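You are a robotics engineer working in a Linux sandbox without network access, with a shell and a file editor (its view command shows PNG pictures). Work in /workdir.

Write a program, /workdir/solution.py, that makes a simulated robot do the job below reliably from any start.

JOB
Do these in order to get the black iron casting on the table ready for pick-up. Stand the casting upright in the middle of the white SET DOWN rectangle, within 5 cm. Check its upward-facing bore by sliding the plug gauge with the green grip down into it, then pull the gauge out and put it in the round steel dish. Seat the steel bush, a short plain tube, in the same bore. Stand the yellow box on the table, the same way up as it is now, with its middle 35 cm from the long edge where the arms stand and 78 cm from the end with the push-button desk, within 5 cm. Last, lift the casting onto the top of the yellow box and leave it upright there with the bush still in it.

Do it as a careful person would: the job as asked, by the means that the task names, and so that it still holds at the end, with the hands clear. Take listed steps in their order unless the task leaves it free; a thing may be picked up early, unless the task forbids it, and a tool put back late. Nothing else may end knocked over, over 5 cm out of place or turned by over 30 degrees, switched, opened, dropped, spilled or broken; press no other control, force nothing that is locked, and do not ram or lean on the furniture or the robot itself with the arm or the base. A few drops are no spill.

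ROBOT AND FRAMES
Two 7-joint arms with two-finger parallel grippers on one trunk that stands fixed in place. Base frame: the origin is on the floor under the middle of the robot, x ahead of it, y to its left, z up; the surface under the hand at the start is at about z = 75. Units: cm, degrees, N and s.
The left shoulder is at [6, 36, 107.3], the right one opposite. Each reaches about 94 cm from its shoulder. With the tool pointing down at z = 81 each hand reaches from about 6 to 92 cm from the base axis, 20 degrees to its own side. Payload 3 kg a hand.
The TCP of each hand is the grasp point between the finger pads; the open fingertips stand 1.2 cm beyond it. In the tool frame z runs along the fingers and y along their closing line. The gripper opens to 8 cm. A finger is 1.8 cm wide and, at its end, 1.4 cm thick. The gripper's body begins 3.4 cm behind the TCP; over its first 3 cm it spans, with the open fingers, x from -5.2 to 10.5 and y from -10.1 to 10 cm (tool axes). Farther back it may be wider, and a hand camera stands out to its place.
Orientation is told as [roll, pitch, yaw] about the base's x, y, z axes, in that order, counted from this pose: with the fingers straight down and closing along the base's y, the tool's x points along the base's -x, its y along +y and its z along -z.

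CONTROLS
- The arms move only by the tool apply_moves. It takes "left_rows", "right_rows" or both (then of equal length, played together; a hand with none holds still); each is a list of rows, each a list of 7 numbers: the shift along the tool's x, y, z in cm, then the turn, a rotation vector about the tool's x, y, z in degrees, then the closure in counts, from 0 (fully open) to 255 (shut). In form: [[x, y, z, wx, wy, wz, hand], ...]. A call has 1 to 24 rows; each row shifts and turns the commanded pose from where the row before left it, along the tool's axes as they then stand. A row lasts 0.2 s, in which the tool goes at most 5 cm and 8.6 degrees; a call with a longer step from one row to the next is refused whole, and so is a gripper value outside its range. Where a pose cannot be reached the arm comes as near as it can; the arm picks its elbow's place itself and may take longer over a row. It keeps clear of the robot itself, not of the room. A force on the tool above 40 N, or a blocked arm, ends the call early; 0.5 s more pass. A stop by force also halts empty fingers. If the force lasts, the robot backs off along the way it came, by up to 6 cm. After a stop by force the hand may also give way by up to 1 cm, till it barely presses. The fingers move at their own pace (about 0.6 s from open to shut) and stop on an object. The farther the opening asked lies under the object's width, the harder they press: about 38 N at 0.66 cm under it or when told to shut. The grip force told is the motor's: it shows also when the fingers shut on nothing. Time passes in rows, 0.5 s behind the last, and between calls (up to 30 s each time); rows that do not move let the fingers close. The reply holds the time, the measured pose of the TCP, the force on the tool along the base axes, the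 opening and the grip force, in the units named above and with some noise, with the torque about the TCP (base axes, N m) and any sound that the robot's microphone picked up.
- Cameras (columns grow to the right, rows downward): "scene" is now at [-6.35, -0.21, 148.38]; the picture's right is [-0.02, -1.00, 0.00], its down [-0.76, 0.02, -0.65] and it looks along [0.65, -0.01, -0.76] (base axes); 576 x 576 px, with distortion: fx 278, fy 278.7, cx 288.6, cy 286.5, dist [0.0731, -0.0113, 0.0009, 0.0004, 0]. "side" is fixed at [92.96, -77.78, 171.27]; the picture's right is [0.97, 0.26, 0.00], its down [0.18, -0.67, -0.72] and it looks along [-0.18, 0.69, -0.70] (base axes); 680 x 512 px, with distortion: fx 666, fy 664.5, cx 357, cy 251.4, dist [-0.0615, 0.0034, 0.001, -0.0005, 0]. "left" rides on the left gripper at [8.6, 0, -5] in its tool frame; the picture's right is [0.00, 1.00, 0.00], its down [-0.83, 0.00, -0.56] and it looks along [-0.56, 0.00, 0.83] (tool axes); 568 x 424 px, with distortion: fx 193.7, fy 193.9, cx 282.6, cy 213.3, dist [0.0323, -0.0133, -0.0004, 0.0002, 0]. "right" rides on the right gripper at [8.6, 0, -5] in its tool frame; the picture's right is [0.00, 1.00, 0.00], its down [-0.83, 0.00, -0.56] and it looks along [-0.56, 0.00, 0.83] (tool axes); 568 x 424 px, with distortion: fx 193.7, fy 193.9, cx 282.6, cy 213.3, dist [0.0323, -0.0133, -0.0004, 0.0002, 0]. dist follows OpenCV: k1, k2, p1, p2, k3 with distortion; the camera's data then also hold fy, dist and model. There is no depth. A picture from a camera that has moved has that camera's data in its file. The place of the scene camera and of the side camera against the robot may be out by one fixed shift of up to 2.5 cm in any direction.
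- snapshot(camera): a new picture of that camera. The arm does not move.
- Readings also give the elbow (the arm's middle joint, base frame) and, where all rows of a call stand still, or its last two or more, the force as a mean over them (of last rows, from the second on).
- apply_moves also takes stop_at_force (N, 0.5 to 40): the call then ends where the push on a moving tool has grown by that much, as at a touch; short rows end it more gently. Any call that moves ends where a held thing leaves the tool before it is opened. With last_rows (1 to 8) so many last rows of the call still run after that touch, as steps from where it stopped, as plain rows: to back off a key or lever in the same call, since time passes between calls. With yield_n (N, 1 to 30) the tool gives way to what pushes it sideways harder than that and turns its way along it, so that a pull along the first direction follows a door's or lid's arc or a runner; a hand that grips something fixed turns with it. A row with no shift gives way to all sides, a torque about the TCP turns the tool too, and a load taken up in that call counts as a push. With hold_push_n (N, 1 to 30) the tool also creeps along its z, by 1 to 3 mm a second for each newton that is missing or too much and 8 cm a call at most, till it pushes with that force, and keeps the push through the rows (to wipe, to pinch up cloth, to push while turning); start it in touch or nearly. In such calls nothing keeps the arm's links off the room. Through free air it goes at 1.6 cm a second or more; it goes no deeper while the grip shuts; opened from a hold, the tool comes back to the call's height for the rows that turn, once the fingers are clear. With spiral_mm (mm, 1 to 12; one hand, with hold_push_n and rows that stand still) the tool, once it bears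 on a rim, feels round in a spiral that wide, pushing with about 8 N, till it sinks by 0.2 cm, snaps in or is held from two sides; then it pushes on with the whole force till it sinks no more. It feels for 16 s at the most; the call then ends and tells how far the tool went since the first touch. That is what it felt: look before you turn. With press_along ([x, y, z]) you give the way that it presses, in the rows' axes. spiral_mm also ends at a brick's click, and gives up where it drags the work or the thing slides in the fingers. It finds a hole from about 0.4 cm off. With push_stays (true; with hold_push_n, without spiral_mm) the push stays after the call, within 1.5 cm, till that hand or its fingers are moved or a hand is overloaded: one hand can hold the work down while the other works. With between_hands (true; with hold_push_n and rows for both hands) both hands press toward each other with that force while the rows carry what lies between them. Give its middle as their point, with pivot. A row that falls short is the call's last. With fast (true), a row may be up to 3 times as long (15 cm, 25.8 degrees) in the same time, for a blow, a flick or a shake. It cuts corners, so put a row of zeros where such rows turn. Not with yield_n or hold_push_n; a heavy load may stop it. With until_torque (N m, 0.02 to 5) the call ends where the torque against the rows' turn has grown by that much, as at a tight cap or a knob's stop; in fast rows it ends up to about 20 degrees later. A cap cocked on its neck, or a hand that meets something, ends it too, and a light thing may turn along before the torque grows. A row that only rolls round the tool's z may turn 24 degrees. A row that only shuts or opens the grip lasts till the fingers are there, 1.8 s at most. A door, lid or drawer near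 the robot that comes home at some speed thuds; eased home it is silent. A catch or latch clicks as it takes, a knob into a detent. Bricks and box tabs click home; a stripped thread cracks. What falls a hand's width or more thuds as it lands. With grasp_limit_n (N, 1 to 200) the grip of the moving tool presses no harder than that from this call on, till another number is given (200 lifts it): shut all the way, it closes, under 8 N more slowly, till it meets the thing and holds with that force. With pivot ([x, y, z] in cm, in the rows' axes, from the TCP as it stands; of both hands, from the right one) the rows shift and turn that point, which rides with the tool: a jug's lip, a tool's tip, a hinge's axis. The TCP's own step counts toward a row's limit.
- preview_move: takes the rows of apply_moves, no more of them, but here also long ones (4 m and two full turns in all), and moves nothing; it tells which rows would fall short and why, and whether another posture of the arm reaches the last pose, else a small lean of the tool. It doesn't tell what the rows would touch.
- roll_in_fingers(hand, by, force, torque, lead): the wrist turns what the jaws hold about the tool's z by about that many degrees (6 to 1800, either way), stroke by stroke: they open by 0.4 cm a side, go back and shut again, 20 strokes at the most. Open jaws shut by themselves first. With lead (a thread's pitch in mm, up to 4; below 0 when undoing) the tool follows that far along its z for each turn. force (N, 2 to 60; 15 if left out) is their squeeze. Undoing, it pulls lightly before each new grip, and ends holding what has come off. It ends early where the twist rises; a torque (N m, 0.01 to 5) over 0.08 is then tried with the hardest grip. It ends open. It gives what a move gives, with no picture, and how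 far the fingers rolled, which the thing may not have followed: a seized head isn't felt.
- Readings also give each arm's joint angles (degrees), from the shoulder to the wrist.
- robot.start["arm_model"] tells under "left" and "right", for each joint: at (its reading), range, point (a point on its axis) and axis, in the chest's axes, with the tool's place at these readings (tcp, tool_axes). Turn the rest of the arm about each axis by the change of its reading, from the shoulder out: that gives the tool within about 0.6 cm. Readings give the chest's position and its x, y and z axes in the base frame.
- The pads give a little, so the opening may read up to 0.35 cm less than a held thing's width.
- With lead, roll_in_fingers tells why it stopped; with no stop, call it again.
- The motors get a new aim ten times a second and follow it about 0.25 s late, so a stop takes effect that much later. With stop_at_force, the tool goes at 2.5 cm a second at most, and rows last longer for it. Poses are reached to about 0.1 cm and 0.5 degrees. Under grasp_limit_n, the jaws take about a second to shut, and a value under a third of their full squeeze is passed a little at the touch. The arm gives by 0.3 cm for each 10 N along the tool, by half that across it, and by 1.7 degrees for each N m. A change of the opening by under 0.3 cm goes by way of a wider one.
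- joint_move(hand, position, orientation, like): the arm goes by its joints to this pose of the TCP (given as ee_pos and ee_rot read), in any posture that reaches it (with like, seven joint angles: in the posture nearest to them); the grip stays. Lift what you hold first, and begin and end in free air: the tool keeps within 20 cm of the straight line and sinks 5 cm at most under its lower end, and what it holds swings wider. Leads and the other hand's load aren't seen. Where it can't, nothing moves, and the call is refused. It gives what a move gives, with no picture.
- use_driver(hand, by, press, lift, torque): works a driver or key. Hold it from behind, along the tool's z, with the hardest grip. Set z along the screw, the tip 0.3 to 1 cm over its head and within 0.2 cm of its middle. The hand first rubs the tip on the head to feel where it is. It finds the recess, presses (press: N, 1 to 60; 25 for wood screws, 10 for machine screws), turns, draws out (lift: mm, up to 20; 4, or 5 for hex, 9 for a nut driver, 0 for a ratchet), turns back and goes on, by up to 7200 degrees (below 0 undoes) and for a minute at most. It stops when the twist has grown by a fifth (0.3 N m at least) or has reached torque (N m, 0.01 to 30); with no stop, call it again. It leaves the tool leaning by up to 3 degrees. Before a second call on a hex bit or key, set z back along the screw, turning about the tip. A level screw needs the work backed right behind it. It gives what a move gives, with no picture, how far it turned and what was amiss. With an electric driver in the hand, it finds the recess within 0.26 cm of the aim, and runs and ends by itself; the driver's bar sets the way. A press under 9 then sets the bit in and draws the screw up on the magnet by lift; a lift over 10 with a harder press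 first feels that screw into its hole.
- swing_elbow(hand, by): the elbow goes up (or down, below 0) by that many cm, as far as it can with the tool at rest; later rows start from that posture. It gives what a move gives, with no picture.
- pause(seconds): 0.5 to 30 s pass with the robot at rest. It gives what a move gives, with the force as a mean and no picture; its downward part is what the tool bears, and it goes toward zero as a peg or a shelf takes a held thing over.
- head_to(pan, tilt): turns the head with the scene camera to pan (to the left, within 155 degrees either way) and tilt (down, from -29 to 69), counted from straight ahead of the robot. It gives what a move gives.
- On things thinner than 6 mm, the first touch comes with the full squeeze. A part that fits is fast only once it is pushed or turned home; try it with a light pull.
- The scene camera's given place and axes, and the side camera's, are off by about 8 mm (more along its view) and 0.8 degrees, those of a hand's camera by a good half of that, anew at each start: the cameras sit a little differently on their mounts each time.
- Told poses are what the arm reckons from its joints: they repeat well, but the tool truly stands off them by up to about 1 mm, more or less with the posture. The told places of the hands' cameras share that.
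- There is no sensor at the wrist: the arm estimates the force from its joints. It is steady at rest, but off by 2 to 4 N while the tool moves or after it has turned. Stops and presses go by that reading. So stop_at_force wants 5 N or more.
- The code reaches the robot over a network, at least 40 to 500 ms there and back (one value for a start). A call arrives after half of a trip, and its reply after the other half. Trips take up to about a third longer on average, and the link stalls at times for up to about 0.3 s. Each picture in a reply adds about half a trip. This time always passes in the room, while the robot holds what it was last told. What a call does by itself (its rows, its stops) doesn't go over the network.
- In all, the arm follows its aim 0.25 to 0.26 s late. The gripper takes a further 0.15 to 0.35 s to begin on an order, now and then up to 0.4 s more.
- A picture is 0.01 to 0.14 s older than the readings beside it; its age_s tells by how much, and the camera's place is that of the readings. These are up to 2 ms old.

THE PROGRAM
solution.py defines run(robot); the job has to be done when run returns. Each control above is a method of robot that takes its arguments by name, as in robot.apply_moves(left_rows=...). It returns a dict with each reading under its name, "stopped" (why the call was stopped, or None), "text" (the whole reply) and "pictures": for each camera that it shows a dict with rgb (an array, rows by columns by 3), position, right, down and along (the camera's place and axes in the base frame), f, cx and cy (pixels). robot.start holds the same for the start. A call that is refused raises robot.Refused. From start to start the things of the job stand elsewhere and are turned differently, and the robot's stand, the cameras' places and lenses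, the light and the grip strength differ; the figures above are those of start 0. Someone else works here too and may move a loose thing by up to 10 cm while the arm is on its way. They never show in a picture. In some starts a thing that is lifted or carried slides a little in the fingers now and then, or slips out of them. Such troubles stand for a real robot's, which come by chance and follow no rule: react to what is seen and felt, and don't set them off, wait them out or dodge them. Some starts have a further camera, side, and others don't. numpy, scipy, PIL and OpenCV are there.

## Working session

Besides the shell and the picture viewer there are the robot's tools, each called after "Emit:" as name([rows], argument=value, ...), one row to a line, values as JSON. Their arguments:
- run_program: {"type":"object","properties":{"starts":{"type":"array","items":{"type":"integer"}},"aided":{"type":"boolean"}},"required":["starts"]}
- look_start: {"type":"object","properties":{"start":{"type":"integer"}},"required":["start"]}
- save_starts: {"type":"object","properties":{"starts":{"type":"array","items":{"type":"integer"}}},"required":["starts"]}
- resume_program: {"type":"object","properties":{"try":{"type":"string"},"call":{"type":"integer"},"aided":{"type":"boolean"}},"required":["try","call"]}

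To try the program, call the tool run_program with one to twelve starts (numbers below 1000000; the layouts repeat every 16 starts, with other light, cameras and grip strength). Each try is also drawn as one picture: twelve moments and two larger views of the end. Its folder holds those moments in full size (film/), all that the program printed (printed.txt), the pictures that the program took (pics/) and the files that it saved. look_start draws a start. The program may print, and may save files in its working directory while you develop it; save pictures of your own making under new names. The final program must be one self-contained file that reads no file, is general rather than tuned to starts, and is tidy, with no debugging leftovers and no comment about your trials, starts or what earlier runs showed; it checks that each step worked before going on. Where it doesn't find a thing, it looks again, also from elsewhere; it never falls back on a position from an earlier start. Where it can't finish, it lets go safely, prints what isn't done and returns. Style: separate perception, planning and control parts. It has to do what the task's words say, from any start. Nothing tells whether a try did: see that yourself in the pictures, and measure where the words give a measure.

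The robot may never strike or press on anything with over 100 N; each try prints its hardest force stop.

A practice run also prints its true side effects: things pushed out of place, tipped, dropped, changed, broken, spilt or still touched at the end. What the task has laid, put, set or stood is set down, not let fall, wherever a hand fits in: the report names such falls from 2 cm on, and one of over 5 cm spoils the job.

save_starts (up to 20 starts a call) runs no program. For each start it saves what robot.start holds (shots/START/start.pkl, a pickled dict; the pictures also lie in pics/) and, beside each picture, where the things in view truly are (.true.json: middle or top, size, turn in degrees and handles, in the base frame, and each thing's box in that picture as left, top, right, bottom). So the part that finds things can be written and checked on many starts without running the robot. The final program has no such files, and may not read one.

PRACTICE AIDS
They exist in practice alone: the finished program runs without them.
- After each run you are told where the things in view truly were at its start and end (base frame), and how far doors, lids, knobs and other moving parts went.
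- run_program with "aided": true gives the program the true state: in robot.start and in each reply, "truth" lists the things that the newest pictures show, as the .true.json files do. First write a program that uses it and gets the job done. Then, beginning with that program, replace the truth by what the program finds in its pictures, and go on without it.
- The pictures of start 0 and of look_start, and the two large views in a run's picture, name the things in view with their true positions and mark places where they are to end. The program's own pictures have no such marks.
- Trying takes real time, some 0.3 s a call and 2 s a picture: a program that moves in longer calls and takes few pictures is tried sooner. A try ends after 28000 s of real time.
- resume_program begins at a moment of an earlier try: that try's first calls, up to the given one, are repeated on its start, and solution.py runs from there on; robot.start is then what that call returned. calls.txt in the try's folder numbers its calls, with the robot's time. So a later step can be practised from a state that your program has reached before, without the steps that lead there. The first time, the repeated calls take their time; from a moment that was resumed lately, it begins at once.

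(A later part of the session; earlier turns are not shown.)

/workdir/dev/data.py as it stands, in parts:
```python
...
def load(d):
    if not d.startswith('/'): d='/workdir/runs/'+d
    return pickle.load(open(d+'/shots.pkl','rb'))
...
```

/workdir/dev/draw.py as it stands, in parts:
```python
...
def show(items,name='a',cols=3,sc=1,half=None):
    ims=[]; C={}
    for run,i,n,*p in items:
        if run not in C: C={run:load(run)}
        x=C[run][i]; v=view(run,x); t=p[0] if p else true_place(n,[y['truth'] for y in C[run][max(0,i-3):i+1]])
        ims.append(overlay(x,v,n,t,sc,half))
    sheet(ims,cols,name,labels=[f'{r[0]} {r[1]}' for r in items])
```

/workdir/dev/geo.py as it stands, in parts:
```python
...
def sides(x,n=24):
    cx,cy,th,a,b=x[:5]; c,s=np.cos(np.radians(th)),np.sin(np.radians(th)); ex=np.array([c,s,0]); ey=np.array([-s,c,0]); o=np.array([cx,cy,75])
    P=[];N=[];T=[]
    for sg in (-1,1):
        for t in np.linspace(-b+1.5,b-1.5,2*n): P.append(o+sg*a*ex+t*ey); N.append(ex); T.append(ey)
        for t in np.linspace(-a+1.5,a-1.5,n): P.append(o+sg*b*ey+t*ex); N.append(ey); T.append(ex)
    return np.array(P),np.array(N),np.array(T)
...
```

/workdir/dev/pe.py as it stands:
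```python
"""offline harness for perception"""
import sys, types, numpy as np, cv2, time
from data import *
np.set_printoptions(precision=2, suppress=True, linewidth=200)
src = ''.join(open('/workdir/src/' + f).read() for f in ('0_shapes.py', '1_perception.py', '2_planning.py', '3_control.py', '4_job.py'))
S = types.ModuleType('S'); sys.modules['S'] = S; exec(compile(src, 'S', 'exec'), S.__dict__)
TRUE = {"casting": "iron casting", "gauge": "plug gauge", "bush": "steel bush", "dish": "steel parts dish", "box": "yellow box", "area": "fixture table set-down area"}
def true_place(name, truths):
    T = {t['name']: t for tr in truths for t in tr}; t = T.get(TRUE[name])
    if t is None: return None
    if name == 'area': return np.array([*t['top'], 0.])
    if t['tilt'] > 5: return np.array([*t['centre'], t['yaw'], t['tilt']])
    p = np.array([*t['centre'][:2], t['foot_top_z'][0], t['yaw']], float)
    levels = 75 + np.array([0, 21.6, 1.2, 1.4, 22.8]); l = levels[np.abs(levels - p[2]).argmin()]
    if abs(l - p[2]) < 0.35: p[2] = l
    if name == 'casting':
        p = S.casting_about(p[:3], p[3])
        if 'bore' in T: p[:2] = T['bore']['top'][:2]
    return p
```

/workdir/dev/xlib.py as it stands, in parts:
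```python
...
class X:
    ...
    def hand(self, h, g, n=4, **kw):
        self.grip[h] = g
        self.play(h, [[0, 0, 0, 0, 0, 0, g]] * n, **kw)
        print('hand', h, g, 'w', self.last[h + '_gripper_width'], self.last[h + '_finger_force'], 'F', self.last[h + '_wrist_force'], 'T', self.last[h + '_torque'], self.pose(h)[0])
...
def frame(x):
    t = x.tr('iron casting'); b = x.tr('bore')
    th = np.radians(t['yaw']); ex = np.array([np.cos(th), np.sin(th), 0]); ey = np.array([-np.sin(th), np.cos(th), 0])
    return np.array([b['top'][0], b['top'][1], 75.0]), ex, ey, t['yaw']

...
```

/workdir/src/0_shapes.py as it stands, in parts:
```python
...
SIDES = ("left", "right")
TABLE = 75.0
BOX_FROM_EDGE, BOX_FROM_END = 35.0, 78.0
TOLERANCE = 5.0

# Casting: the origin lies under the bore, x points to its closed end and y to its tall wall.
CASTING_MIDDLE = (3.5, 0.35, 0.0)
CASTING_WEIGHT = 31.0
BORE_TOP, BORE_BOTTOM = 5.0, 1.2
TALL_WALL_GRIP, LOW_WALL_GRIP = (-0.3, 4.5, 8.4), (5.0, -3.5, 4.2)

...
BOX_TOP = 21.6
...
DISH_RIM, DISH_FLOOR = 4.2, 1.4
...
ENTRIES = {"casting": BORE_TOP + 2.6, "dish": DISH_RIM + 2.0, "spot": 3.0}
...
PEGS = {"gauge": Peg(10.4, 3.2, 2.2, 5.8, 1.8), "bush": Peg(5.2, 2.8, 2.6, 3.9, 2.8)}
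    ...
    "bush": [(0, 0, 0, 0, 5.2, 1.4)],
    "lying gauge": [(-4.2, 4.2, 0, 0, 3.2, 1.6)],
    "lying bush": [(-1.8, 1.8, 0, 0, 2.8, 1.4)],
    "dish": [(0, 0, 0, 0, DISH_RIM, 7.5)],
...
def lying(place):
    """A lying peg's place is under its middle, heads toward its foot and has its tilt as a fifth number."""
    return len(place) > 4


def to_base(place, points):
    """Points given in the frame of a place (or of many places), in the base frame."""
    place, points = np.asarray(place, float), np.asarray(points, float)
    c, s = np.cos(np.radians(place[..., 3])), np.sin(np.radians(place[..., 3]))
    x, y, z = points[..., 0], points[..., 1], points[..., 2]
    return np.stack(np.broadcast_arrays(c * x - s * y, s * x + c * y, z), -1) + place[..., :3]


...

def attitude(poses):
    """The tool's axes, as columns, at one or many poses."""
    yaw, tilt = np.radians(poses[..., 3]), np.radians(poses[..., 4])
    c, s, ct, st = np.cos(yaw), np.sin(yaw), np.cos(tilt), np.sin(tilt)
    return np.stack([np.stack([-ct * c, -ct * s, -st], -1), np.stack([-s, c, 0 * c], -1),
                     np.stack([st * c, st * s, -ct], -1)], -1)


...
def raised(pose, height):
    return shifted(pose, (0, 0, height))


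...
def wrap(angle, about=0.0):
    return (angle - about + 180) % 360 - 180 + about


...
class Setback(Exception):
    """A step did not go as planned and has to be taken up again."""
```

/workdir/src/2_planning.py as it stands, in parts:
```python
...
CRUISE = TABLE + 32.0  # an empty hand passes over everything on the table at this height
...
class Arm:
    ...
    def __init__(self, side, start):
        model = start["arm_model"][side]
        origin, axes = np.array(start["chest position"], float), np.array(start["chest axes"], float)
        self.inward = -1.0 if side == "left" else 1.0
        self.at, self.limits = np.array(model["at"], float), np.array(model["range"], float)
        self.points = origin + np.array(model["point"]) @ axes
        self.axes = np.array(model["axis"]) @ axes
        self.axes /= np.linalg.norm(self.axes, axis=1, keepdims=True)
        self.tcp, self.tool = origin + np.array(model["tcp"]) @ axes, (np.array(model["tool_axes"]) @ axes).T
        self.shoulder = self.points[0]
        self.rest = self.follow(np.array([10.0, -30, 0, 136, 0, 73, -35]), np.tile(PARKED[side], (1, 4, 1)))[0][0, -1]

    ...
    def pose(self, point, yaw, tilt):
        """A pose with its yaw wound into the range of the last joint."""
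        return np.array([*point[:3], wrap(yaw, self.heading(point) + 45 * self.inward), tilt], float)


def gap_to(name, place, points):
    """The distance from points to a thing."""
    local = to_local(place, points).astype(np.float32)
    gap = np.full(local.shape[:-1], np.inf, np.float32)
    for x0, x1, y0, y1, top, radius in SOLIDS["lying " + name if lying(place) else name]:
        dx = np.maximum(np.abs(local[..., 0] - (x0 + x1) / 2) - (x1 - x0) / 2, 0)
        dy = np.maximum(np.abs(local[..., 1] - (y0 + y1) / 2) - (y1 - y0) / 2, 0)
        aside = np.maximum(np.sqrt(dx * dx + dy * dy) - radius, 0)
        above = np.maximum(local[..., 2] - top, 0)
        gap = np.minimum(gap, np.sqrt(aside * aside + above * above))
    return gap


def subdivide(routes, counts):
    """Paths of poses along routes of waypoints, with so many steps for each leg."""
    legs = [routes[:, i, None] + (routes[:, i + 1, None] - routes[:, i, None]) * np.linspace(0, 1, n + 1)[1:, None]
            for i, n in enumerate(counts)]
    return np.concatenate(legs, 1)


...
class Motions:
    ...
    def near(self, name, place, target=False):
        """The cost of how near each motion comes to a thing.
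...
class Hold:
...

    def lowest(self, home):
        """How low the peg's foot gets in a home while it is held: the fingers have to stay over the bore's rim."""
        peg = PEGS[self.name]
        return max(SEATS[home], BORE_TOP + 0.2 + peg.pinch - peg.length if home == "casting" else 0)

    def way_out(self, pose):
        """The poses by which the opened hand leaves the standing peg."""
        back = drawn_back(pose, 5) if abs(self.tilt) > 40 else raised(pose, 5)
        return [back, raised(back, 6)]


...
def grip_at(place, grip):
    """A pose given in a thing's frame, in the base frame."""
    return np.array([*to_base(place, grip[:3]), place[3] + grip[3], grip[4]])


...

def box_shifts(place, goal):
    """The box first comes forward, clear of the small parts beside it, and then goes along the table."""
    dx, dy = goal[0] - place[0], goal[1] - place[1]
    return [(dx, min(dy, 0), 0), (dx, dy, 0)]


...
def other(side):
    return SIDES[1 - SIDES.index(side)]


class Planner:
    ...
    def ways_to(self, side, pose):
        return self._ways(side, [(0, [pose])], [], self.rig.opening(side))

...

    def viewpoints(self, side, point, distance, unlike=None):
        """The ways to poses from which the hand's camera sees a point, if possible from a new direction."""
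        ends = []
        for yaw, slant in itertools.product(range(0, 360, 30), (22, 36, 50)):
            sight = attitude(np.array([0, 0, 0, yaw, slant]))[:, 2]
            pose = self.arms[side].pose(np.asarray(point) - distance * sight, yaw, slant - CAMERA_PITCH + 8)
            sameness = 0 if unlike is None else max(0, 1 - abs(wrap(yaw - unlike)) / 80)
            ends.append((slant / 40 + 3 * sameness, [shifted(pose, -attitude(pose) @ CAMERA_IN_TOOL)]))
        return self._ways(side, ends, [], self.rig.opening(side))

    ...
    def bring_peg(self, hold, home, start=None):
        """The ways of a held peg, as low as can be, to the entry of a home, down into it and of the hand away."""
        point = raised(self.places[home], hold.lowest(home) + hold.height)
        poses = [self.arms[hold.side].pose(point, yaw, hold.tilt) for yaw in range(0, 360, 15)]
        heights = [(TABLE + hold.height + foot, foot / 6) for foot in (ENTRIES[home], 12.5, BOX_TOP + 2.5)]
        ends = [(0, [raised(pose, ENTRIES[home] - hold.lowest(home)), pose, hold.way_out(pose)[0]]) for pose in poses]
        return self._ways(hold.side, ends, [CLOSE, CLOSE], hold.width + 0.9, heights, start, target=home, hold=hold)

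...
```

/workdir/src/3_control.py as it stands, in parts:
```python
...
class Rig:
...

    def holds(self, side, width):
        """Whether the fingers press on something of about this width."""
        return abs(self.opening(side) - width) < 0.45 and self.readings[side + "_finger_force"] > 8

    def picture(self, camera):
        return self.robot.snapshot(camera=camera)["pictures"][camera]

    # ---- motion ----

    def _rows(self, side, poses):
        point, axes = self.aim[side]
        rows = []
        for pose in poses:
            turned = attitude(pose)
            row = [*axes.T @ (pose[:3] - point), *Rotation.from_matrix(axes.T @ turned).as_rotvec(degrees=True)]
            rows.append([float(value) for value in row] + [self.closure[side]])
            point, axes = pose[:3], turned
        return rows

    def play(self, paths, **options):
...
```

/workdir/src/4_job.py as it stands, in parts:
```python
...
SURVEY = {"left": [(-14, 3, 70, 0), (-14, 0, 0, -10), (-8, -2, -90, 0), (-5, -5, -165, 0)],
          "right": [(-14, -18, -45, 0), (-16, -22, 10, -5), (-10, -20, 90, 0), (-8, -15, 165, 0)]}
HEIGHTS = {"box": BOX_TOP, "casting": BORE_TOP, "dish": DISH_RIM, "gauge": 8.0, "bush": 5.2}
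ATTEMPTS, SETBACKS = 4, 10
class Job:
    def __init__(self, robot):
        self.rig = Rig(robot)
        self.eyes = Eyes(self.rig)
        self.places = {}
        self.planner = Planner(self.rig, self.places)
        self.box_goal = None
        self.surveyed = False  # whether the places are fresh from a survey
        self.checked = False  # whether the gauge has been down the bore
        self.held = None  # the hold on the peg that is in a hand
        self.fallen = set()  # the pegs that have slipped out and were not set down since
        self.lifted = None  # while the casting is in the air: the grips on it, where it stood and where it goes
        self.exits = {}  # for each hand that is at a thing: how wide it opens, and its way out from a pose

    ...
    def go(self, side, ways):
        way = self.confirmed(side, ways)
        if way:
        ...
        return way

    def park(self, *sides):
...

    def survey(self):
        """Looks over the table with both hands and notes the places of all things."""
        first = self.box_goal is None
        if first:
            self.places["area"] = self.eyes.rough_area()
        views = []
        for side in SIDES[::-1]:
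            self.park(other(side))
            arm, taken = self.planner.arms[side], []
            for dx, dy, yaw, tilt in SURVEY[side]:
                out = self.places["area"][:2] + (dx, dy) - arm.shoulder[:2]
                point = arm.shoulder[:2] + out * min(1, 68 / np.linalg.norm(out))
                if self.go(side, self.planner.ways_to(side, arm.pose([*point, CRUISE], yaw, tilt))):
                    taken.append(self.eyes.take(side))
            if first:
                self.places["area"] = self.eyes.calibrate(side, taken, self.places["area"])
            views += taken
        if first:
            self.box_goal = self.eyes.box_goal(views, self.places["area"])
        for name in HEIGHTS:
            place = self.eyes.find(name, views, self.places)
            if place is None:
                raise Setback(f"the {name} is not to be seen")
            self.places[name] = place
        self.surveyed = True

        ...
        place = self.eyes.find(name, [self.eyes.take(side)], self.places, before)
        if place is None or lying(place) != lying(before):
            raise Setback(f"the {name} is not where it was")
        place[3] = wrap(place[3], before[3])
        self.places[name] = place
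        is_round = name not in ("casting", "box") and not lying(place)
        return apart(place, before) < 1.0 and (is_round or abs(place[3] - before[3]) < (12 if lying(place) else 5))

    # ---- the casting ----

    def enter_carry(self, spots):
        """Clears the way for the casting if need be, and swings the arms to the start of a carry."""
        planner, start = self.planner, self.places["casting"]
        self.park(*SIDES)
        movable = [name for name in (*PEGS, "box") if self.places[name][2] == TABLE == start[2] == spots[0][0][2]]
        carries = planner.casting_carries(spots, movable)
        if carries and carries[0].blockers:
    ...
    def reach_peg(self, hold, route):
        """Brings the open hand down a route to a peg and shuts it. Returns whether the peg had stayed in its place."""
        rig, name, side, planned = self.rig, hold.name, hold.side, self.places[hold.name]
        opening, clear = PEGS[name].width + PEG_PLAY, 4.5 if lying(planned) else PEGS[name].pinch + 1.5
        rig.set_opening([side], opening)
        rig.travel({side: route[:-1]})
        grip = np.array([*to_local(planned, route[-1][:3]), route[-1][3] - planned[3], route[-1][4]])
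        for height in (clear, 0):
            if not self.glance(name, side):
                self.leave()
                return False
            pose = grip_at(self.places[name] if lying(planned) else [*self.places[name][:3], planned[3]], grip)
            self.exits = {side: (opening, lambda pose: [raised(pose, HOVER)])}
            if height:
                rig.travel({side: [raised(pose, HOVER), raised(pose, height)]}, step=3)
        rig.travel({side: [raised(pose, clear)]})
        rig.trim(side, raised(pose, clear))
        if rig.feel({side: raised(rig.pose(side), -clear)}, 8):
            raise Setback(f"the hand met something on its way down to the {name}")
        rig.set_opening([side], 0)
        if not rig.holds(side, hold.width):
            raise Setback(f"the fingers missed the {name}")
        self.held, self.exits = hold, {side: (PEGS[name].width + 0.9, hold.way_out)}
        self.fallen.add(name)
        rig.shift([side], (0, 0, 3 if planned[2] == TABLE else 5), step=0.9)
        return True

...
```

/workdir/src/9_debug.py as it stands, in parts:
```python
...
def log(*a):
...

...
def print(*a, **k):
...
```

View /workdir/v/a.png

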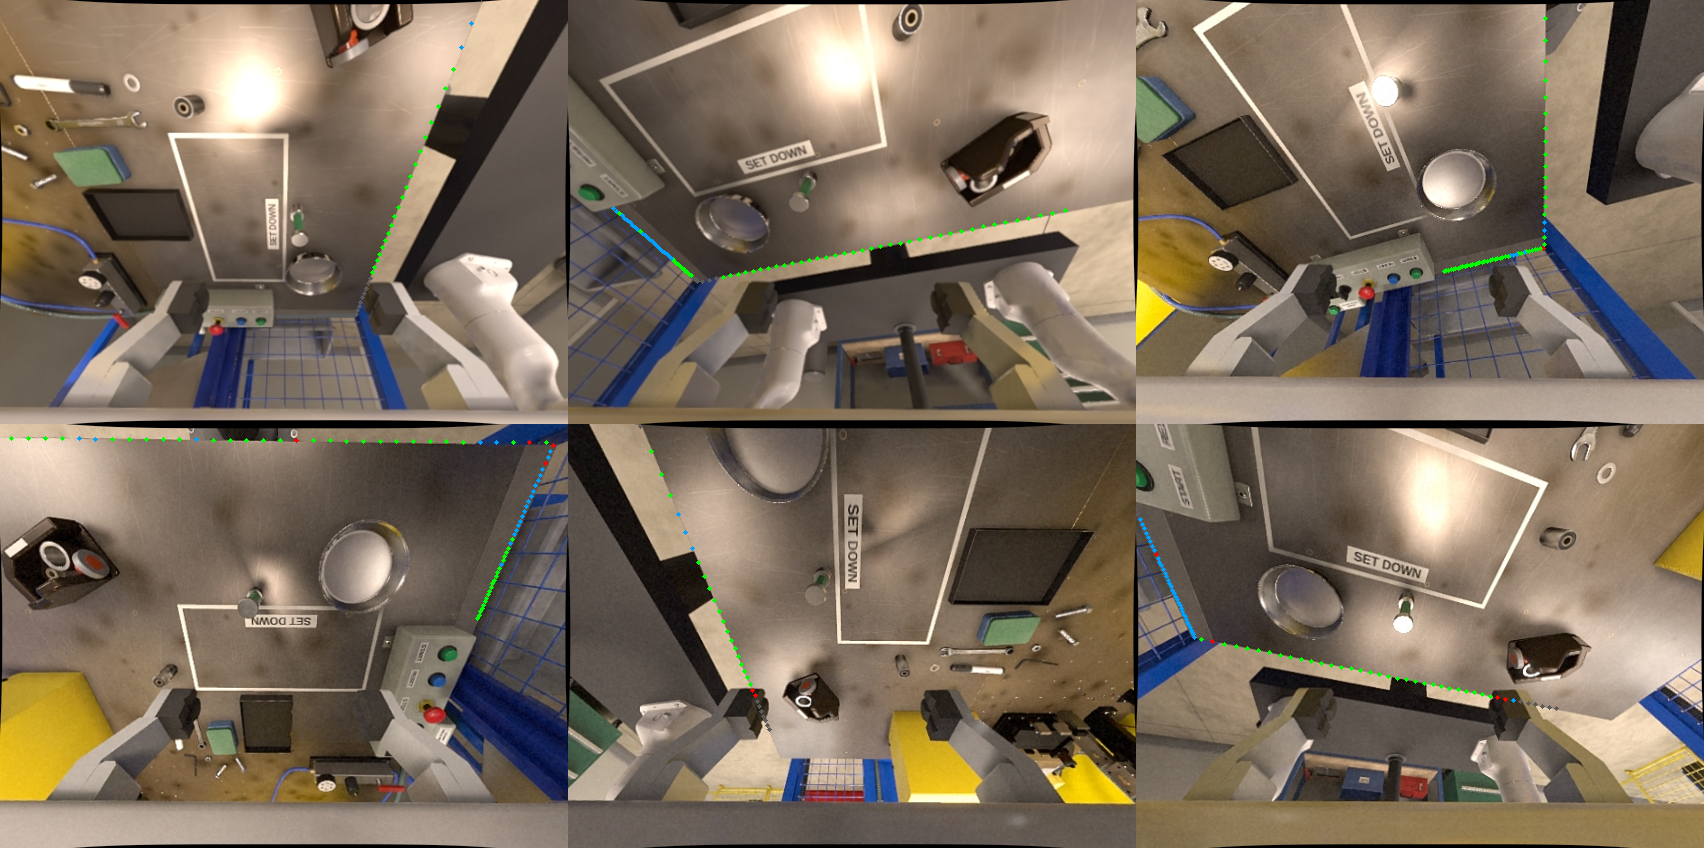

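```bash
cd /workdir && python - <<'E'
import json
j=json.load(open('shots/0/pics/000_side.true.json')); j=j if isinstance(j,list) else j['things']
for t in j:
    if 'table' in t['name']: print(t)
E
ls start0/pics
```

```text
{'name': 'fixture table set-down area', 'top': [66.0, 12.0, 75.0], 'size': [21.6, 42.0], 'yaw': -180.0}
{'name': 'fixture table', 'top': [88.0, -2.0, 75.0], 'size': [60.0, 60.0], 'yaw': -180.0}
000_left.json
000_left.png
000_right.json
000_right.png
000_scene.json
000_scene.png
000_side.json
000_side.png
```

View /workdir/start0/pics/000_side.png

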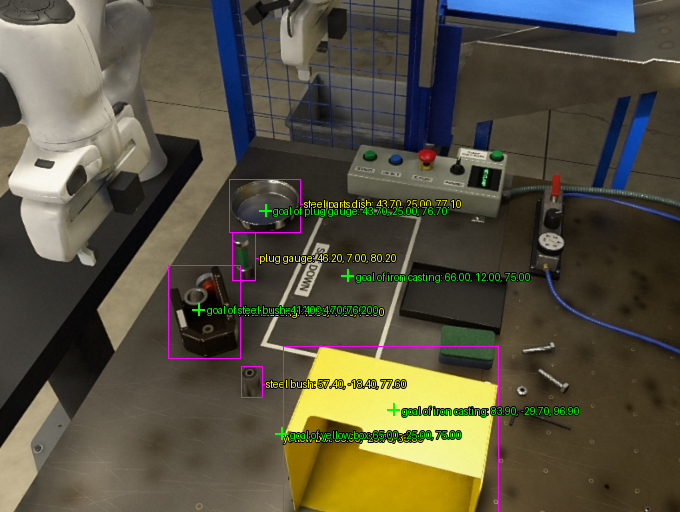

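```bash
cd /workdir && cat > src/1_perception.py <<'E'

# ======================================================================================================
# Perception
# ======================================================================================================
# Each thing is known by an outline: short pieces of its edges, in its own frame. Places are rated by how
# well the gradients of some pictures agree with the outline there, and the best of them are then fitted
# to the edges themselves.

LIGHT, GREEN, YELLOW, ANY = range(4)  # what is stronger on one side of an edge; ANY is light on either side
SHADES = np.array([(0.3, 0.5, 0.2), (-0.8, 0.8, 0), (0.3, 0.3, -0.6)], np.float32)  # from the logarithms of R, G, B
FULL_SHADES = np.array([9, 0.4, 0.7], np.float32)
FAINT = 0.035  # a gradient that counts as half an edge
UP, FRONT = (0, 0, 1), (1, 0, 0)
FINGER_ROW = 0.655  # under this share of its height, a hand's picture shows the hand


def pieces(points, tangents, facing, shade):
    """Rows of an outline. A piece shows from the side that it faces, and then has the shade to its left."""
    tangents = tangents / np.linalg.norm(tangents, axis=-1, keepdims=True)
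    return np.column_stack([points, *(np.broadcast_to(each, points.shape) for each in (tangents, facing)),
                            np.full(len(points), shade)]).astype(np.float32)


def chain(corners, shade, spacing, facing=UP):
    corners, rows = np.array(corners, float), []
    for start, end in zip(corners, corners[1:]):
        count = max(1, round(np.linalg.norm(end - start) / spacing))
        rows.append(pieces(start + np.outer((np.arange(count) + 0.5) / count, end - start), end - start, facing, shade))
    return np.vstack(rows)


def wall_edges(corners, shade, spacing, side):
    """Edges that show from their left (side 1) or from their right (side -1) alone."""
    rows = chain(corners, shade, spacing)
    rows[:, 6:9] = side * np.cross(UP, rows[:, 3:6])
    return rows


def oblong(x0, x1, y0, y1, z):
    return [(x0, y0, z), (x1, y0, z), (x1, y1, z), (x0, y1, z), (x0, y0, z)]


def arc(height, radius, shade, count, span=360, facing=UP, centre=(0, 0)):
    """A level arc about the x axis, with the shade inside; with a span under 0, outside."""
    turn = np.radians(span * ((np.arange(count) + 0.5) / count - 0.5))
    out = np.column_stack([np.cos(turn), np.sin(turn), 0 * turn])
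    return pieces((*centre, height) + radius * out, np.sign(span) * np.cross(UP, out), facing, shade)


def flanks(radius, low, high, shade, spacing, facing=FRONT):
    """The two sides of a cylinder, whose front is always turned to the camera."""
    return np.vstack([chain([(0, radius, low), (0, radius, high)], shade, spacing, facing),
                      chain([(0, -radius, high), (0, -radius, low)], shade, spacing, facing)])


def box_outline():
    """The bright top with its notch, and the yellow walls against what lies behind them."""
    top = [(x, y, BOX_TOP) for x, y in ((-6.5, -12.4), (7.7, -12.4), (7.7, 12.4), (-6.5, 12.4), (-6.5, 10.3),
                                        (-3.5, 10.3), (-3.5, 2.9), (-6.5, 2.9), (-6.5, -12.4))]
    rows = [chain(top, LIGHT, 1.2), wall_edges(oblong(-6.5, 7.7, -12.4, 12.4, 0), YELLOW, 1.8, -1)]
    corners, rise = np.array(oblong(-7.7, 7.7, -12.4, 12.4, 0)), (0, 0, BOX_TOP - 1)
    for start, end in zip(corners, corners[1:]):
        outward = np.cross(end - start, UP)
        rows += [chain([start + rise, start], YELLOW, 3, outward), chain([end, end + rise], YELLOW, 3, outward)]
    return rows


def casting_outline():
    """The bright ring round the bore, the white pad, the washer, and the dark body against what lies behind it."""
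    base = [(-3.7, -4.3, 0), (-3.7, 5.3, 0), (10.7, 5.3, 0), (10.7, -1.2, 0), (7.4, -4.3, 0), (-3.7, -4.3, 0)]
    crest = [(-1.0, 5.2, 9.9), (1.6, 5.2, 9.8), (5.2, 5.2, 6.2), (8.2, 5.2, 6.1), (8.6, 5.2, 4.5), (10.7, 5.2, 4.4),
             (10.7, -1.2, 4.2), (7.4, -4.3, 4.9)]
    return [arc(BORE_TOP, 2.17, LIGHT, 36), arc(BORE_TOP, 1.55, ANY, 12), arc(2.0, 1.03, LIGHT, 10, centre=(6, 0.4)),
            chain(oblong(2.27, 6.55, -4.08, -2.95, BORE_TOP), LIGHT, 0.35), wall_edges(base, LIGHT, 1.3, 1),
            wall_edges(crest, LIGHT, 1.0, -1), wall_edges([(2.2, -4.3, 4.9), (-3.4, -4.3, 4.9)], LIGHT, 1.0, -1)]


def gauge_outline():
    """The steel head and plug, and the green grip as far as the head does not hide it."""
    steel = [arc(10.4, 1.55, ANY, 16), flanks(1.55, 9.0, 10.4, ANY, 0.7), arc(9.0, 1.55, ANY, 4, 160, FRONT),
             flanks(1.5, 0, 2.6, ANY, 1.3), arc(2.6, 1.5, ANY, 4, 200, FRONT), arc(0, 1.5, ANY, 4, 160, FRONT)]
    grip = [flanks(0.88, z, z + 0.9, GREEN, 0.2, (8.6 - z, 0, -1.25)) for z in np.arange(2.6, 7.5, 0.9)]
    return steel + grip + [arc(9.0, 1.55, GREEN, 6, -50, FRONT), arc(2.6, 0.95, GREEN, 6, 140, (6, 0, -0.6))]


OUTLINES = {name: np.vstack(rows) for name, rows in {
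    "area": [chain(oblong(-10.8, 10.8, -21, 21, 0), LIGHT, 1.2), chain(oblong(-10, 10, -20.2, 20.2, 0)[::-1], LIGHT, 1.2)],
    # From the corner at the push-button desk: the long edge, the end and the dark strip along the end.
    "table": [chain([(0, 0, 0), (0, -100, 0)], ANY, 2.5), chain([(0, 0, 0), (28, 0, 0)], ANY, 0.8),
              chain([(0, -4.6, 0), (28, -4.6, 0)], ANY, 0.8)],
    "box": box_outline(),
    "casting": casting_outline(),
    "ring": [arc(BORE_TOP, 2.17, LIGHT, 24)],
    "dish": [arc(DISH_RIM, 7.5, ANY, 40), arc(DISH_FLOOR, 6.25, ANY, 32)],
    "gauge": gauge_outline(),
    "lying gauge": gauge_outline(),
    "bush": [arc(5.2, 0.48, LIGHT, 8, -360), arc(5.2, 0.73, LIGHT, 12), arc(5.2, 1.2, LIGHT, 16, -360),
             flanks(1.4, 0, 5.2, ANY, 0.65), arc(0, 1.4, ANY, 6, 160, FRONT)],
    "lying bush": [flanks(1.4, 0, 5.2, ANY, 0.45), arc(0, 1.4, ANY, 10, 160, FRONT), arc(5.2, 1.4, ANY, 10, 160, FRONT),
                   arc(5.2, 1.25, LIGHT, 12, -360, (-0.4, 0, 1))]}.items()}
# For each thing: the step and the turn of the grid on which it is sought, and the least evidence for it
# in a close look and in a survey.
SEARCHES = {"box": (3.0, 12, 0.18, 0.3), "casting": (0.4, 6, 0.2, 0.65), "dish": (0.9, 0, 0.32, 0.7),
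            "gauge": (0.6, 0, 0.18, 0.45), "bush": (0.3, 0, 0.36, 0.5),
            "lying gauge": (0.9, 15, 0.22, 0.45), "lying bush": (0.8, 18, 0.25, 0.5)}


def frames(shape, places, eye):
    """The origins and axes of an outline at many places. Round things turn their front to the eye."""
    origins, heading = places[:, :3], to_base(places[:, :4] * (0, 0, 0, 1), FRONT)
    spine, name = np.broadcast_to(UP, origins.shape), shape.split()[-1]
    if shape != name:
        nearer_end = np.where(((eye - origins) * heading).sum(1, keepdims=True) > 0, 1, -1)
        spine = heading * (nearer_end if name == "bush" else -1)
        origins = origins + (0, 0, PEGS[name].width / 2) - spine * PEGS[name].length / 2
    if name in PEGS:
        heading = np.cross(spine, np.cross(eye - origins, spine)) + 1e-6
        heading /= np.linalg.norm(heading, axis=1, keepdims=True)
    return origins, np.stack([heading, np.cross(spine, heading), spine], 2)


class View:
    """A picture, freed of distortion, and the camera that took it."""

    def __init__(self, camera, picture, error):
        self.camera = camera
        self.lens = np.array([[picture["f"], 0, picture["cx"]], [0, picture["fy"], picture["cy"]], [0, 0, 1]])
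        self.told_point = np.array(picture["position"], float)
        self.told_axes = Rotation.from_matrix(np.array([picture[axis] for axis in ("right", "down", "along")]).T)
        self.mount(error)
        rgb = picture["rgb"].astype(np.float32)
        flat = cv2.undistort(np.dstack([rgb, np.ones_like(rgb[..., 0])]), self.lens, np.array(picture["dist"], float))
        self.shades = np.minimum(np.log(flat[..., :3] + 12) @ SHADES.T, FULL_SHADES)
        self.clear = ndimage.binary_erosion(flat[..., 3] > 0.99, iterations=3)
        if camera in SIDES:
            self.clear[int(FINGER_ROW * len(rgb)):] = False
        self.blur = self.gradients = None

    def mount(self, error):
        """Corrects the camera's told place by a shift and a turn, both in its own axes."""
        self.error = error
        self.point = self.told_point + self.told_axes.apply(error[:3])
        self.axes = (self.told_axes * Rotation.from_rotvec(error[3:], degrees=True)).as_matrix()

    def hide(self, points):
        """Leaves out the part of the picture that a convex thing covers."""
        seen = (points - self.point) @ self.axes @ self.lens.T
        hull = cv2.convexHull(np.int32(seen[:, :2] / seen[:, 2:]))
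        self.clear = cv2.fillConvexPoly(self.clear.astype(np.uint8), hull, 0) > 0

    def project(self, shape, places):
        """An outline at many places: the columns and rows of its pieces, their normals toward their shades, and
        their weights, which fall where a piece looks short and are 0 where it faces away."""
        outline, (origins, axes) = OUTLINES[shape], frames(shape, places, self.point)
        turns = (self.lens @ self.axes.T @ axes).astype(np.float32).reshape(-1, 3)
        offsets = ((origins - self.point) @ self.axes @ self.lens.T).astype(np.float32).reshape(-1, 1)
        u, v, depth = (turns @ outline[:, :3].T + offsets).reshape(len(origins), 3, -1).swapaxes(0, 1)
        du, dv, deeper = (turns @ outline[:, 3:6].T).reshape(len(origins), 3, -1).swapaxes(0, 1)
        eye = ((self.point - origins)[:, None] @ axes)[:, 0].astype(np.float32)
        shown = (eye @ outline[:, 6:9].T > (outline[:, :3] * outline[:, 6:9]).sum(1)) & (depth > 2)
        depth = np.maximum(depth, 2)
        u, v = u / depth, v / depth
        du, dv = du - u * deeper, dv - v * deeper
        length = np.sqrt(du * du + dv * dv) + 1e-6
        return u, v, dv / length, -du / length, shown * np.minimum(length / depth / 6, 1)

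    def across(self, shape, u, v, nu, nv, blur):
        """The gradient across the pieces of an outline and along them at these pixels, and where it is valid."""
        if blur != self.blur:
            down, right = np.gradient(blur * cv2.GaussianBlur(self.shades, (0, 0), blur), axis=(0, 1))
            layers = np.stack([right, down, np.ones_like(down)], -1) * self.clear[..., None, None]
            self.blur, self.gradients = blur, np.vstack(np.moveaxis(layers, 2, 0))
        rows = np.clip(v, 0, len(self.clear) - 1) + OUTLINES[shape][:, 9] % ANY * len(self.clear)
        right, down, valid = np.moveaxis(cv2.remap(self.gradients, u, rows, cv2.INTER_LINEAR), 2, 0)
        return right * nu + down * nv, right * nv - down * nu, valid

    def nearest_edges(self, shape, place, reach):
        """For each piece of an outline: its normal, how far along that normal the picture has an edge within
        some pixels of it, and how clear that edge is."""
        u, v, nu, nv, weight = (each[0] for each in self.project(shape, place[None]))
        offsets = np.arange(-reach, reach + 0.1, 0.5, dtype=np.float32)[:, None]
        across, along, valid = self.across(shape, u + offsets * nu, v + offsets * nv, nu, nv, 1.0)
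        strength = np.where(OUTLINES[shape][:, 9] == ANY, np.abs(across), across)
        before, at, after = strength[:-2], strength[1:-1], strength[2:]
        clarity = np.clip(at - np.abs(along[1:-1]), 0, None) * (at >= before) * (at > after) * (valid.min(0) > 0.99)
        clarity = weight * clarity ** 2 / (clarity ** 2 + FAINT ** 2)
        peak = (clarity * (1 - 0.5 * np.abs(offsets[1:-1]) / reach)).argmax(0), np.arange(len(u))
        between = np.clip(0.25 * (before - after) / np.minimum(before - 2 * at + after, -1e-6), -0.5, 0.5)
        return nu, nv, u * nu + v * nv + (offsets[1:-1] + between)[peak], clarity[peak]


def rate(shape, views, places, step=0.0):
    """How well pictures bear out an outline at many places that lie a step apart: the mean agreement of the
    pieces in sight, from -1 to 1, and how many whole outlines are in sight."""
    agreement, seen = np.zeros(len(places)), np.zeros(len(places))
    signed = OUTLINES[shape][:, 9] != ANY
    for view in views:
        blur = max(1.0, round(step * view.lens[0, 0] / (abs(view.point[2] - places[0, 2]) + 8)) / 2)
        for part in np.array_split(np.arange(len(places)), 1 + len(places) * len(signed) // 60000):
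            *pixels, weight = view.project(shape, places[part])
            across, along, valid = view.across(shape, *pixels, blur)
            match = np.where(signed, across * np.abs(across), across * across - along * along)
            agreement[part] += (weight * valid * match / (across * across + along * along + FAINT ** 2)).mean(1)
            seen[part] += (weight * valid).mean(1)
    return agreement / (seen + 0.1), seen


def evidence(shape, views, places, step=0.0, without=()):
    """The evidence for a thing at many places. What shows also in some views without the thing does not count."""
    agreement, seen = rate(shape, views, places, step)
    return (agreement - np.maximum(rate(shape, without, places, step)[0], 0)) * (seen + 0.1) / np.sqrt(seen + 0.3)


def best_places(shape, views, places, step, count, without=()):
    """The places with the most evidence, no two of them alike."""
    ranking, best = places[np.argsort(-evidence(shape, views, places, step, without))[:400 * count]], []
    while len(ranking) and len(best) < count:
        best.append(ranking[0])
        off = ranking - ranking[0]
        ranking = ranking[(np.linalg.norm(off[:, :3], axis=1) > 3 * step) | (np.abs(wrap(off[:, 3])) > 25)]
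    return best


def fit(shape, views, place, reaches=(4, 3, 2, 1.5), calibrating=False):
    """Moves a place till the outline lies on the pictures' edges. Calibrating, the hands' cameras move too."""
    def unpack(shift):
        shift = shift * spread
        for view in views if calibrating else ():
            view.mount(shift[3:].reshape(2, 6)[SIDES.index(view.camera)])
        return place + np.pad([shift[0], shift[1], 0, shift[2]], (0, len(place) - 4))

    def positions(shift):
        moved = unpack(shift)[None]
        u, v = np.hstack([np.vstack(view.project(shape, moved)[:2]) for view in views])
        return u * nu + v * nv

    spread = np.array([1, 1, 5] + [0.5] * 12 * calibrating)  # how far each number may well be off
    shift, unit = np.zeros(len(spread)), np.eye(len(spread))
    for reach in reaches:
        start = unpack(shift)
        nu, nv, edges, clarity = np.hstack([np.vstack(view.nearest_edges(shape, start, reach)) for view in views])
        now = positions(shift)
        slopes = np.column_stack([(positions(shift + 0.02 * nudge) - now) / 0.02 for nudge in unit])
        step = np.zeros(len(spread))
        for _ in range(8):
            weighted = slopes.T * clarity / (1 + ((now + slopes @ step - edges) / (0.2 + reach / 8)) ** 2)
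            step = -np.linalg.solve(weighted @ slopes + 0.3 * unit, weighted @ (now - edges) + 0.3 * shift)
        shift += step
    return unpack(shift)


def grid(middle, reach, step, yaws=(0,)):
    """Places round a place, at its level."""
    xs, ys = (np.arange(-round(far / step), round(far / step) + 1) * step for far in np.broadcast_to(reach, 2))
    offsets = np.stack(np.meshgrid(xs, ys, 0, yaws, *[0] * (len(middle) - 4)), -1)
    return offsets.reshape(-1, len(middle)) + middle


def narrow_down(shape, views, places, yaws, without):
    """The few places, near those of a grid and turned by one of some yaws, where a thing most likely is."""
    step, turn = SEARCHES[shape][:2]
    if shape == "casting":
        rings = best_places("ring", views, places, step, 24)
        places = np.vstack([grid(place, step / 2, step / 2, yaws) for place in rings])
    else:
        places = np.vstack([places + np.eye(places.shape[1])[3] * yaw for yaw in yaws])
    while step > 0.45:
        places = np.vstack([grid(place, step, step / 2, np.unique([-turn / 2, 0, turn / 2]))
                            for place in best_places(shape, views, places, step, 10, without)])
        step, turn = step / 2, turn / 2
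    places = best_places(shape, views, places, step, 4, without)
    return places + [place + (0, 0, 0, 180) for place in places[:2] if shape == "box"]


class Eyes:
    """Takes pictures and finds the things in them."""

    def __init__(self, rig):
        self.rig = rig
        self.mounts = {}  # for each hand, how its camera is off its told place
        self.first_views = []  # of the table before anything was moved

    def take(self, camera):
        return View(camera, self.rig.picture(camera), self.mounts.get(camera, np.zeros(6)))

    def rough_area(self):
        """The place of the rectangle as the head's camera sees it, or None."""
        views = [self.take("scene")]
        ahead = grid(np.array([65, 0, TABLE, 0.0]), (30, 45), 0.7, (-6, -3, 0, 3, 6))
        area = fit("area", views, best_places("area", views, ahead, 0.7, 1)[0])
        return area if evidence("area", views, area[None])[0] > 0.22 else None

    def calibrate(self, views, area):
        """Finds how the hands' cameras sit from their views of the rectangle. Returns its exact place, or None."""
        area = best_places("area", views, grid(area, 7, 0.5), 1.0, 1)[0]
        area = fit("area", views, area, (14, 10, 6, 4, 2, 1.5), calibrating=True)
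        for side in SIDES:
            agreement, seen = rate("area", [view for view in views if view.camera == side], area[None])
            if agreement[0] < 0.55 or seen[0] < 0.8:
                return None
        self.mounts, self.first_views = {view.camera: view.error for view in views}, views
        return area

    @staticmethod
    def table_corner(views, area):
        """Where the long edge at the arms meets the end with the push-button desk."""
        about = np.array([*to_base(area, TABLE_CORNER), area[3]])
        return best_places("table", views, grid(about, 6, 0.25), 0.4, 1)[0]

    def find(self, name, views, places, near=None):
        """The place of a thing, anywhere on the table or round the place where it was; None if it does not show."""
        shapes = [name, "lying " + name][:1 + (name in PEGS)] if near is None else [shape_of(name, near)]
        for shape in shapes if views else ():
            found = self.sightings(name, shape, views, places, near)
            strength, place = max(found, key=lambda sighting: sighting[0])
            if strength > SEARCHES[shape][2 + (near is None)]:
                return place
        return None

    def sightings(self, name, shape, views, places, near):
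        """The likely places of a thing, each with the evidence for it."""
        step, turn = SEARCHES[shape][:2]
        middle, reach = (to_base(places["area"], TABLE_MIDDLE), TABLE_REACH) if near is None else (near, 12)
        yaws = [0]
        if turn:
            yaws = np.arange(0, 180 if name == "bush" else 360, turn) if near is None else near[3] + np.arange(-36, 37, turn)
        without, upright = (self.first_views, (0, 90)) if shape != name else ((), (0,))
        groups = [grid(np.array([*middle[:2], TABLE, *upright]), reach, step)]
        if name == "casting" and "box" in places:
            groups.append(grid(np.array([*raised(places["box"], BOX_TOP)[:3], 0]), 14, step))
        if name in PEGS:
            for thing in ("box", "casting", "dish"):
                groups[0] = groups[0][gap_to(thing, places[thing], groups[0][:, :3] + (0, 0, 0.5)) > 0]
            groups.append(grid(np.array([*raised(places["dish"], DISH_FLOOR)[:3], *upright]), 4.5, step))
        if shape in PEGS:
            groups += [grid(raised(places["casting"], foot), 0.3, step) for foot in np.arange(BORE_BOTTOM, BORE_TOP, 0.9)]
        groups = [group[(np.abs(group[:, :2] - middle[:2]) < np.add(reach, step)).all(1)] for group in groups]
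        likely = [place for group in groups if len(group) for place in narrow_down(shape, views, group, yaws, without)]
        likely = np.array([fit(shape, views, place) for place in likely + [near] * (near is not None)])
        strengths = evidence(shape, views, likely, without=without)
        if near is not None:
            strengths[-1] *= 1.25  # things mostly stay where they are
        return list(zip(strengths, likely))
E
python - <<'E'
p='/workdir/src/2_planning.py'; s=open(p).read()
g=s[s.index('def gap_to('):s.index('def subdivide')]
s=s.replace(g,'')
s=s.replace('''    def lowest(self, home):''','''    def hull(self, pose):
        """Points round the peg, with the hand at a pose."""
        peg = PEGS[self.name]
        ends = [[*pose[:2], pose[2] - self.height + z, turn] for z in (-0.3, peg.length) for turn in range(0, 360, 30)]
        return to_base(ends, (peg.width / 2 + 0.3, 0, 0))

    def lowest(self, home):''')
s=s.replace('''        ends = [(0, [raised(pose, ENTRIES[home] - hold.lowest(home)), pose, hold.way_out(pose)[0]]) for pose in poses]
''','''        ends = [(bore_hidden(self.places[home], pose) if home == "casting" else 0,
                 [raised(pose, ENTRIES[home] - hold.lowest(home)), pose, hold.way_out(pose)[0]]) for pose in poses]
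''')
s=s.replace('''def box_shifts(''','''def bore_hidden(casting, pose):
    """The dislike of a pose over the bore from which the hand's camera has to look past the tall wall."""
    return 2.5 * max(0, 1 - abs(wrap(pose[3] - casting[3] + 80)) / 70)


def box_shifts(''')
open(p,'w').write(s)
p='/workdir/src/0_shapes.py'; s=open(p).read()
g=g.replace('SOLIDS["lying " + name if lying(place) else name]','SOLIDS[shape_of(name, place)]')
s=s.replace('def attitude(',g+'def attitude(')
s=s.replace('''def to_base(''','''def shape_of(name, place):
    return "lying " + name if lying(place) else name


def to_base(''')
s=s.replace('''TOLERANCE = 5.0
''','''TOLERANCE = 5.0

# From the middle of the rectangle: about where the table's corner at the push-button desk is, and the part of
# the table on which things are sought.
TABLE_CORNER = (-36.0, 41.0, 0.0)
TABLE_MIDDLE, TABLE_REACH = (-5.0, -20.0, 0.0), (31.0, 61.0)
''')
open(p,'w').write(s)
p='/workdir/src/4_job.py'; s=open(p).read()
old=s[s.index('    def survey(self)'):s.index('    # ---- the casting ----')]
new='''    def find_area(self):
        """Finds the rectangle roughly, with the head's camera."""
        for pan, tilt in HEAD_POSES:
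            area = self.eyes.rough_area()
            if area is not None:
                return area
            self.park(*SIDES)
            self.rig.turn_head(pan, tilt)
        raise Setback("the SET DOWN rectangle is not to be seen")

    def survey_views(self, side):
        """Pictures of the table from one hand. After a survey that missed something, they are from elsewhere."""
        arm, views = self.planner.arms[side], []
        self.park(other(side))
        for dx, dy, yaw, tilt in np.add(SURVEY[side], SURVEY_SHIFTS[self.misses % len(SURVEY_SHIFTS)]):
            out = self.places["area"][:2] + (dx, dy) - arm.shoulder[:2]
            point = arm.shoulder[:2] + out * min(1, 68 / np.linalg.norm(out))
            if self.go(side, self.planner.ways_to(side, arm.pose([*point, CRUISE], yaw, tilt))):
                views.append(self.eyes.take(side))
        return views

    def close_views(self, name, side):
        """Pictures of a thing from two sides."""
        point, views, yaw = raised(self.places[name], HEIGHTS[name])[:3], [], None
        for _ in range(2):
            way = self.go(side, self.planner.viewpoints(side, point, *VIEWS.get(name, (24, 22)), yaw))
            if way:
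                views.append(self.eyes.take(side))
                yaw = way.route[-1][3]
        return views

    def note(self, name, views, near=None):
        place = self.eyes.find(name, views, self.places, near)
        if place is None:
            self.misses += near is None
            raise Setback(f"the {name} is not to be seen" if near is None else f"the {name} is not where it was")
        self.places[name] = place

    def survey(self):
        """Looks over the table with both hands and notes the places of all things."""
        if self.box_goal is None:
            self.places["area"] = self.find_area()
        views = self.survey_views("left") + self.survey_views("right")
        if self.box_goal is None:
            area = self.eyes.calibrate(views, self.places["area"]) if views else None
            if area is None:
                self.misses += 1
                raise Setback("the hands' cameras do not show the SET DOWN rectangle")
            self.places["area"] = area
            self.box_goal = to_base(self.eyes.table_corner(views, area), (BOX_FROM_EDGE, -BOX_FROM_END, 0))[:2]
        self.note("box", views)
        views += self.close_views("box", "right")
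        for name in HEIGHTS:
            self.note(name, views)
        self.surveyed = True

    def look(self, name, side):
        self.note(name, self.close_views(name, side), self.places[name])

    def glance(self, name, side):
        """Looks at a thing from where the hand is. Notes its place and tells whether it has stayed there."""
        before, view = self.places[name], self.eyes.take(side)
        if self.held:
            view.hide(self.held.hull(self.rig.pose(side)))
        self.note(name, [view], before)
        place = self.places[name]
        is_round = name not in ("casting", "box") and not lying(place)
        place[3] = before[3] if is_round else wrap(place[3], before[3])
        return np.linalg.norm(place[:3] - before[:3]) < 1.0 and abs(place[3] - before[3]) < (12 if lying(place) else 5)

'''
s=s.replace(old,new)
s=s.replace('''HEIGHTS = {''','''SURVEY_SHIFTS = [(0, 0, 0, 0), (4, -14, -35, 0), (-8, 7, 35, 0)]
HEAD_POSES = [(0, 50), (15, 45), (-15, 55), (0, 50)]
VIEWS = {"box": (30, 22), "gauge": (24, 36)}  # for a close look: the distance, and the least slant from the vertical
HEIGHTS = {''')
s=s.replace('''        self.checked = False ''','''        self.misses = 0  # how many surveys have missed something
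        self.checked = False ''')
s=s.replace("grip_at(self.places[name] if lying(planned) else [*self.places[name][:3], planned[3]], grip)","grip_at(self.places[name], grip)")
open(p,'w').write(s)
p='/workdir/src/2_planning.py'; s=open(p).read()
s=s.replace("def viewpoints(self, side, point, distance, unlike=None):","def viewpoints(self, side, point, distance, least_slant, unlike):")
s=s.replace("itertools.product(range(0, 360, 30), (22, 36, 50))","itertools.product(range(0, 360, 30), range(least_slant, 51, 14))")
open(p,'w').write(s)
p='/workdir/src/3_control.py'; s=open(p).read()
s=s.replace('''    # ---- motion ----
''','''    # ---- motion ----

    def turn_head(self, pan, tilt):
        self.readings = self.robot.head_to(pan=pan, tilt=tilt)
''')
open(p,'w').write(s)
E
cd dev && cat > t7.py <<'E'
from pe import *
class R:
    def picture(s,c): return s.pic
for n in range(16):
    st=pickle.load(open(f'/workdir/shots/{n}/start.pkl','rb')); r=R(); r.pic=st['pictures']['scene']; E=S.Eyes(r); t0=time.time()
    import json; j=json.load(open(f'/workdir/shots/{n}/pics/000_scene.true.json')); j=j if isinstance(j,list) else j['things']
    t=true_place('area',[j]); a=E.rough_area(); v=[E.take('scene')]
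    g=S.grid(np.array([65,0,75,0.]),(30,45),0.7,(-6,-3,0,3,6)); b=S.best_places('area',v,g,0.7,8)
    print(n,None if a is None else a-t,S.evidence('area',v,np.array([S.fit('area',v,p) for p in b])),'%.1f'%(time.time()-t0))
E
python t7.py
```

```text
0 [ 4.44 -2.5   0.    0.48] [0.25 0.18 0.18 0.16 0.17 0.16 0.16 0.12] 0.6
1 None [0.16 0.14 0.13 0.13 0.05 0.05 0.05 0.13] 0.7
2 None [0.2  0.12 0.11 0.11 0.12 0.11 0.11 0.11] 0.7
3 [-1.75  1.81  0.   -0.63] [0.32 0.2  0.19 0.19 0.18 0.17 0.16 0.16] 0.7
4 [-0.23  0.02  0.    0.98] [0.28 0.19 0.19 0.2  0.18 0.18 0.18 0.14] 0.8
5 None [0.21 0.15 0.13 0.12 0.16 0.13 0.16 0.15] 0.7
6 None [0.17 0.13 0.11 0.09 0.13 0.06 0.11 0.07] 0.8
7 [-1.19  0.86  0.    0.46] [0.26 0.17 0.16 0.15 0.16 0.14 0.14 0.14] 0.6
8 None [0.2  0.1  0.08 0.09 0.07 0.09 0.08 0.07] 0.6
9 [1.8  2.54 0.   0.52] [0.35 0.22 0.22 0.21 0.2  0.22 0.18 0.18] 0.7
10 [ 1.21 -1.63  0.   -0.97] [0.32 0.2  0.18 0.19 0.17 0.18 0.17 0.13] 0.7
11 [-1.33  2.08  0.   -0.03] [0.37 0.28 0.28 0.27 0.25 0.25 0.23 0.23] 0.6
12 None [0.2  0.1  0.09 0.1  0.08 0.09 0.08 0.09] 0.6
13 [ 0.5  -1.2   0.    0.95] [0.39 0.22 0.23 0.22 0.24 0.22 0.24 0.17] 0.7
14 [ 2.1  -0.03  0.   -0.03] [0.43 0.28 0.28 0.29 0.27 0.26 0.25 0.24] 0.7
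15 [-2.17  0.01  0.   -0.49] [0.39 0.24 0.22 0.22 0.22 0.2  0.2  0.21] 0.7
```

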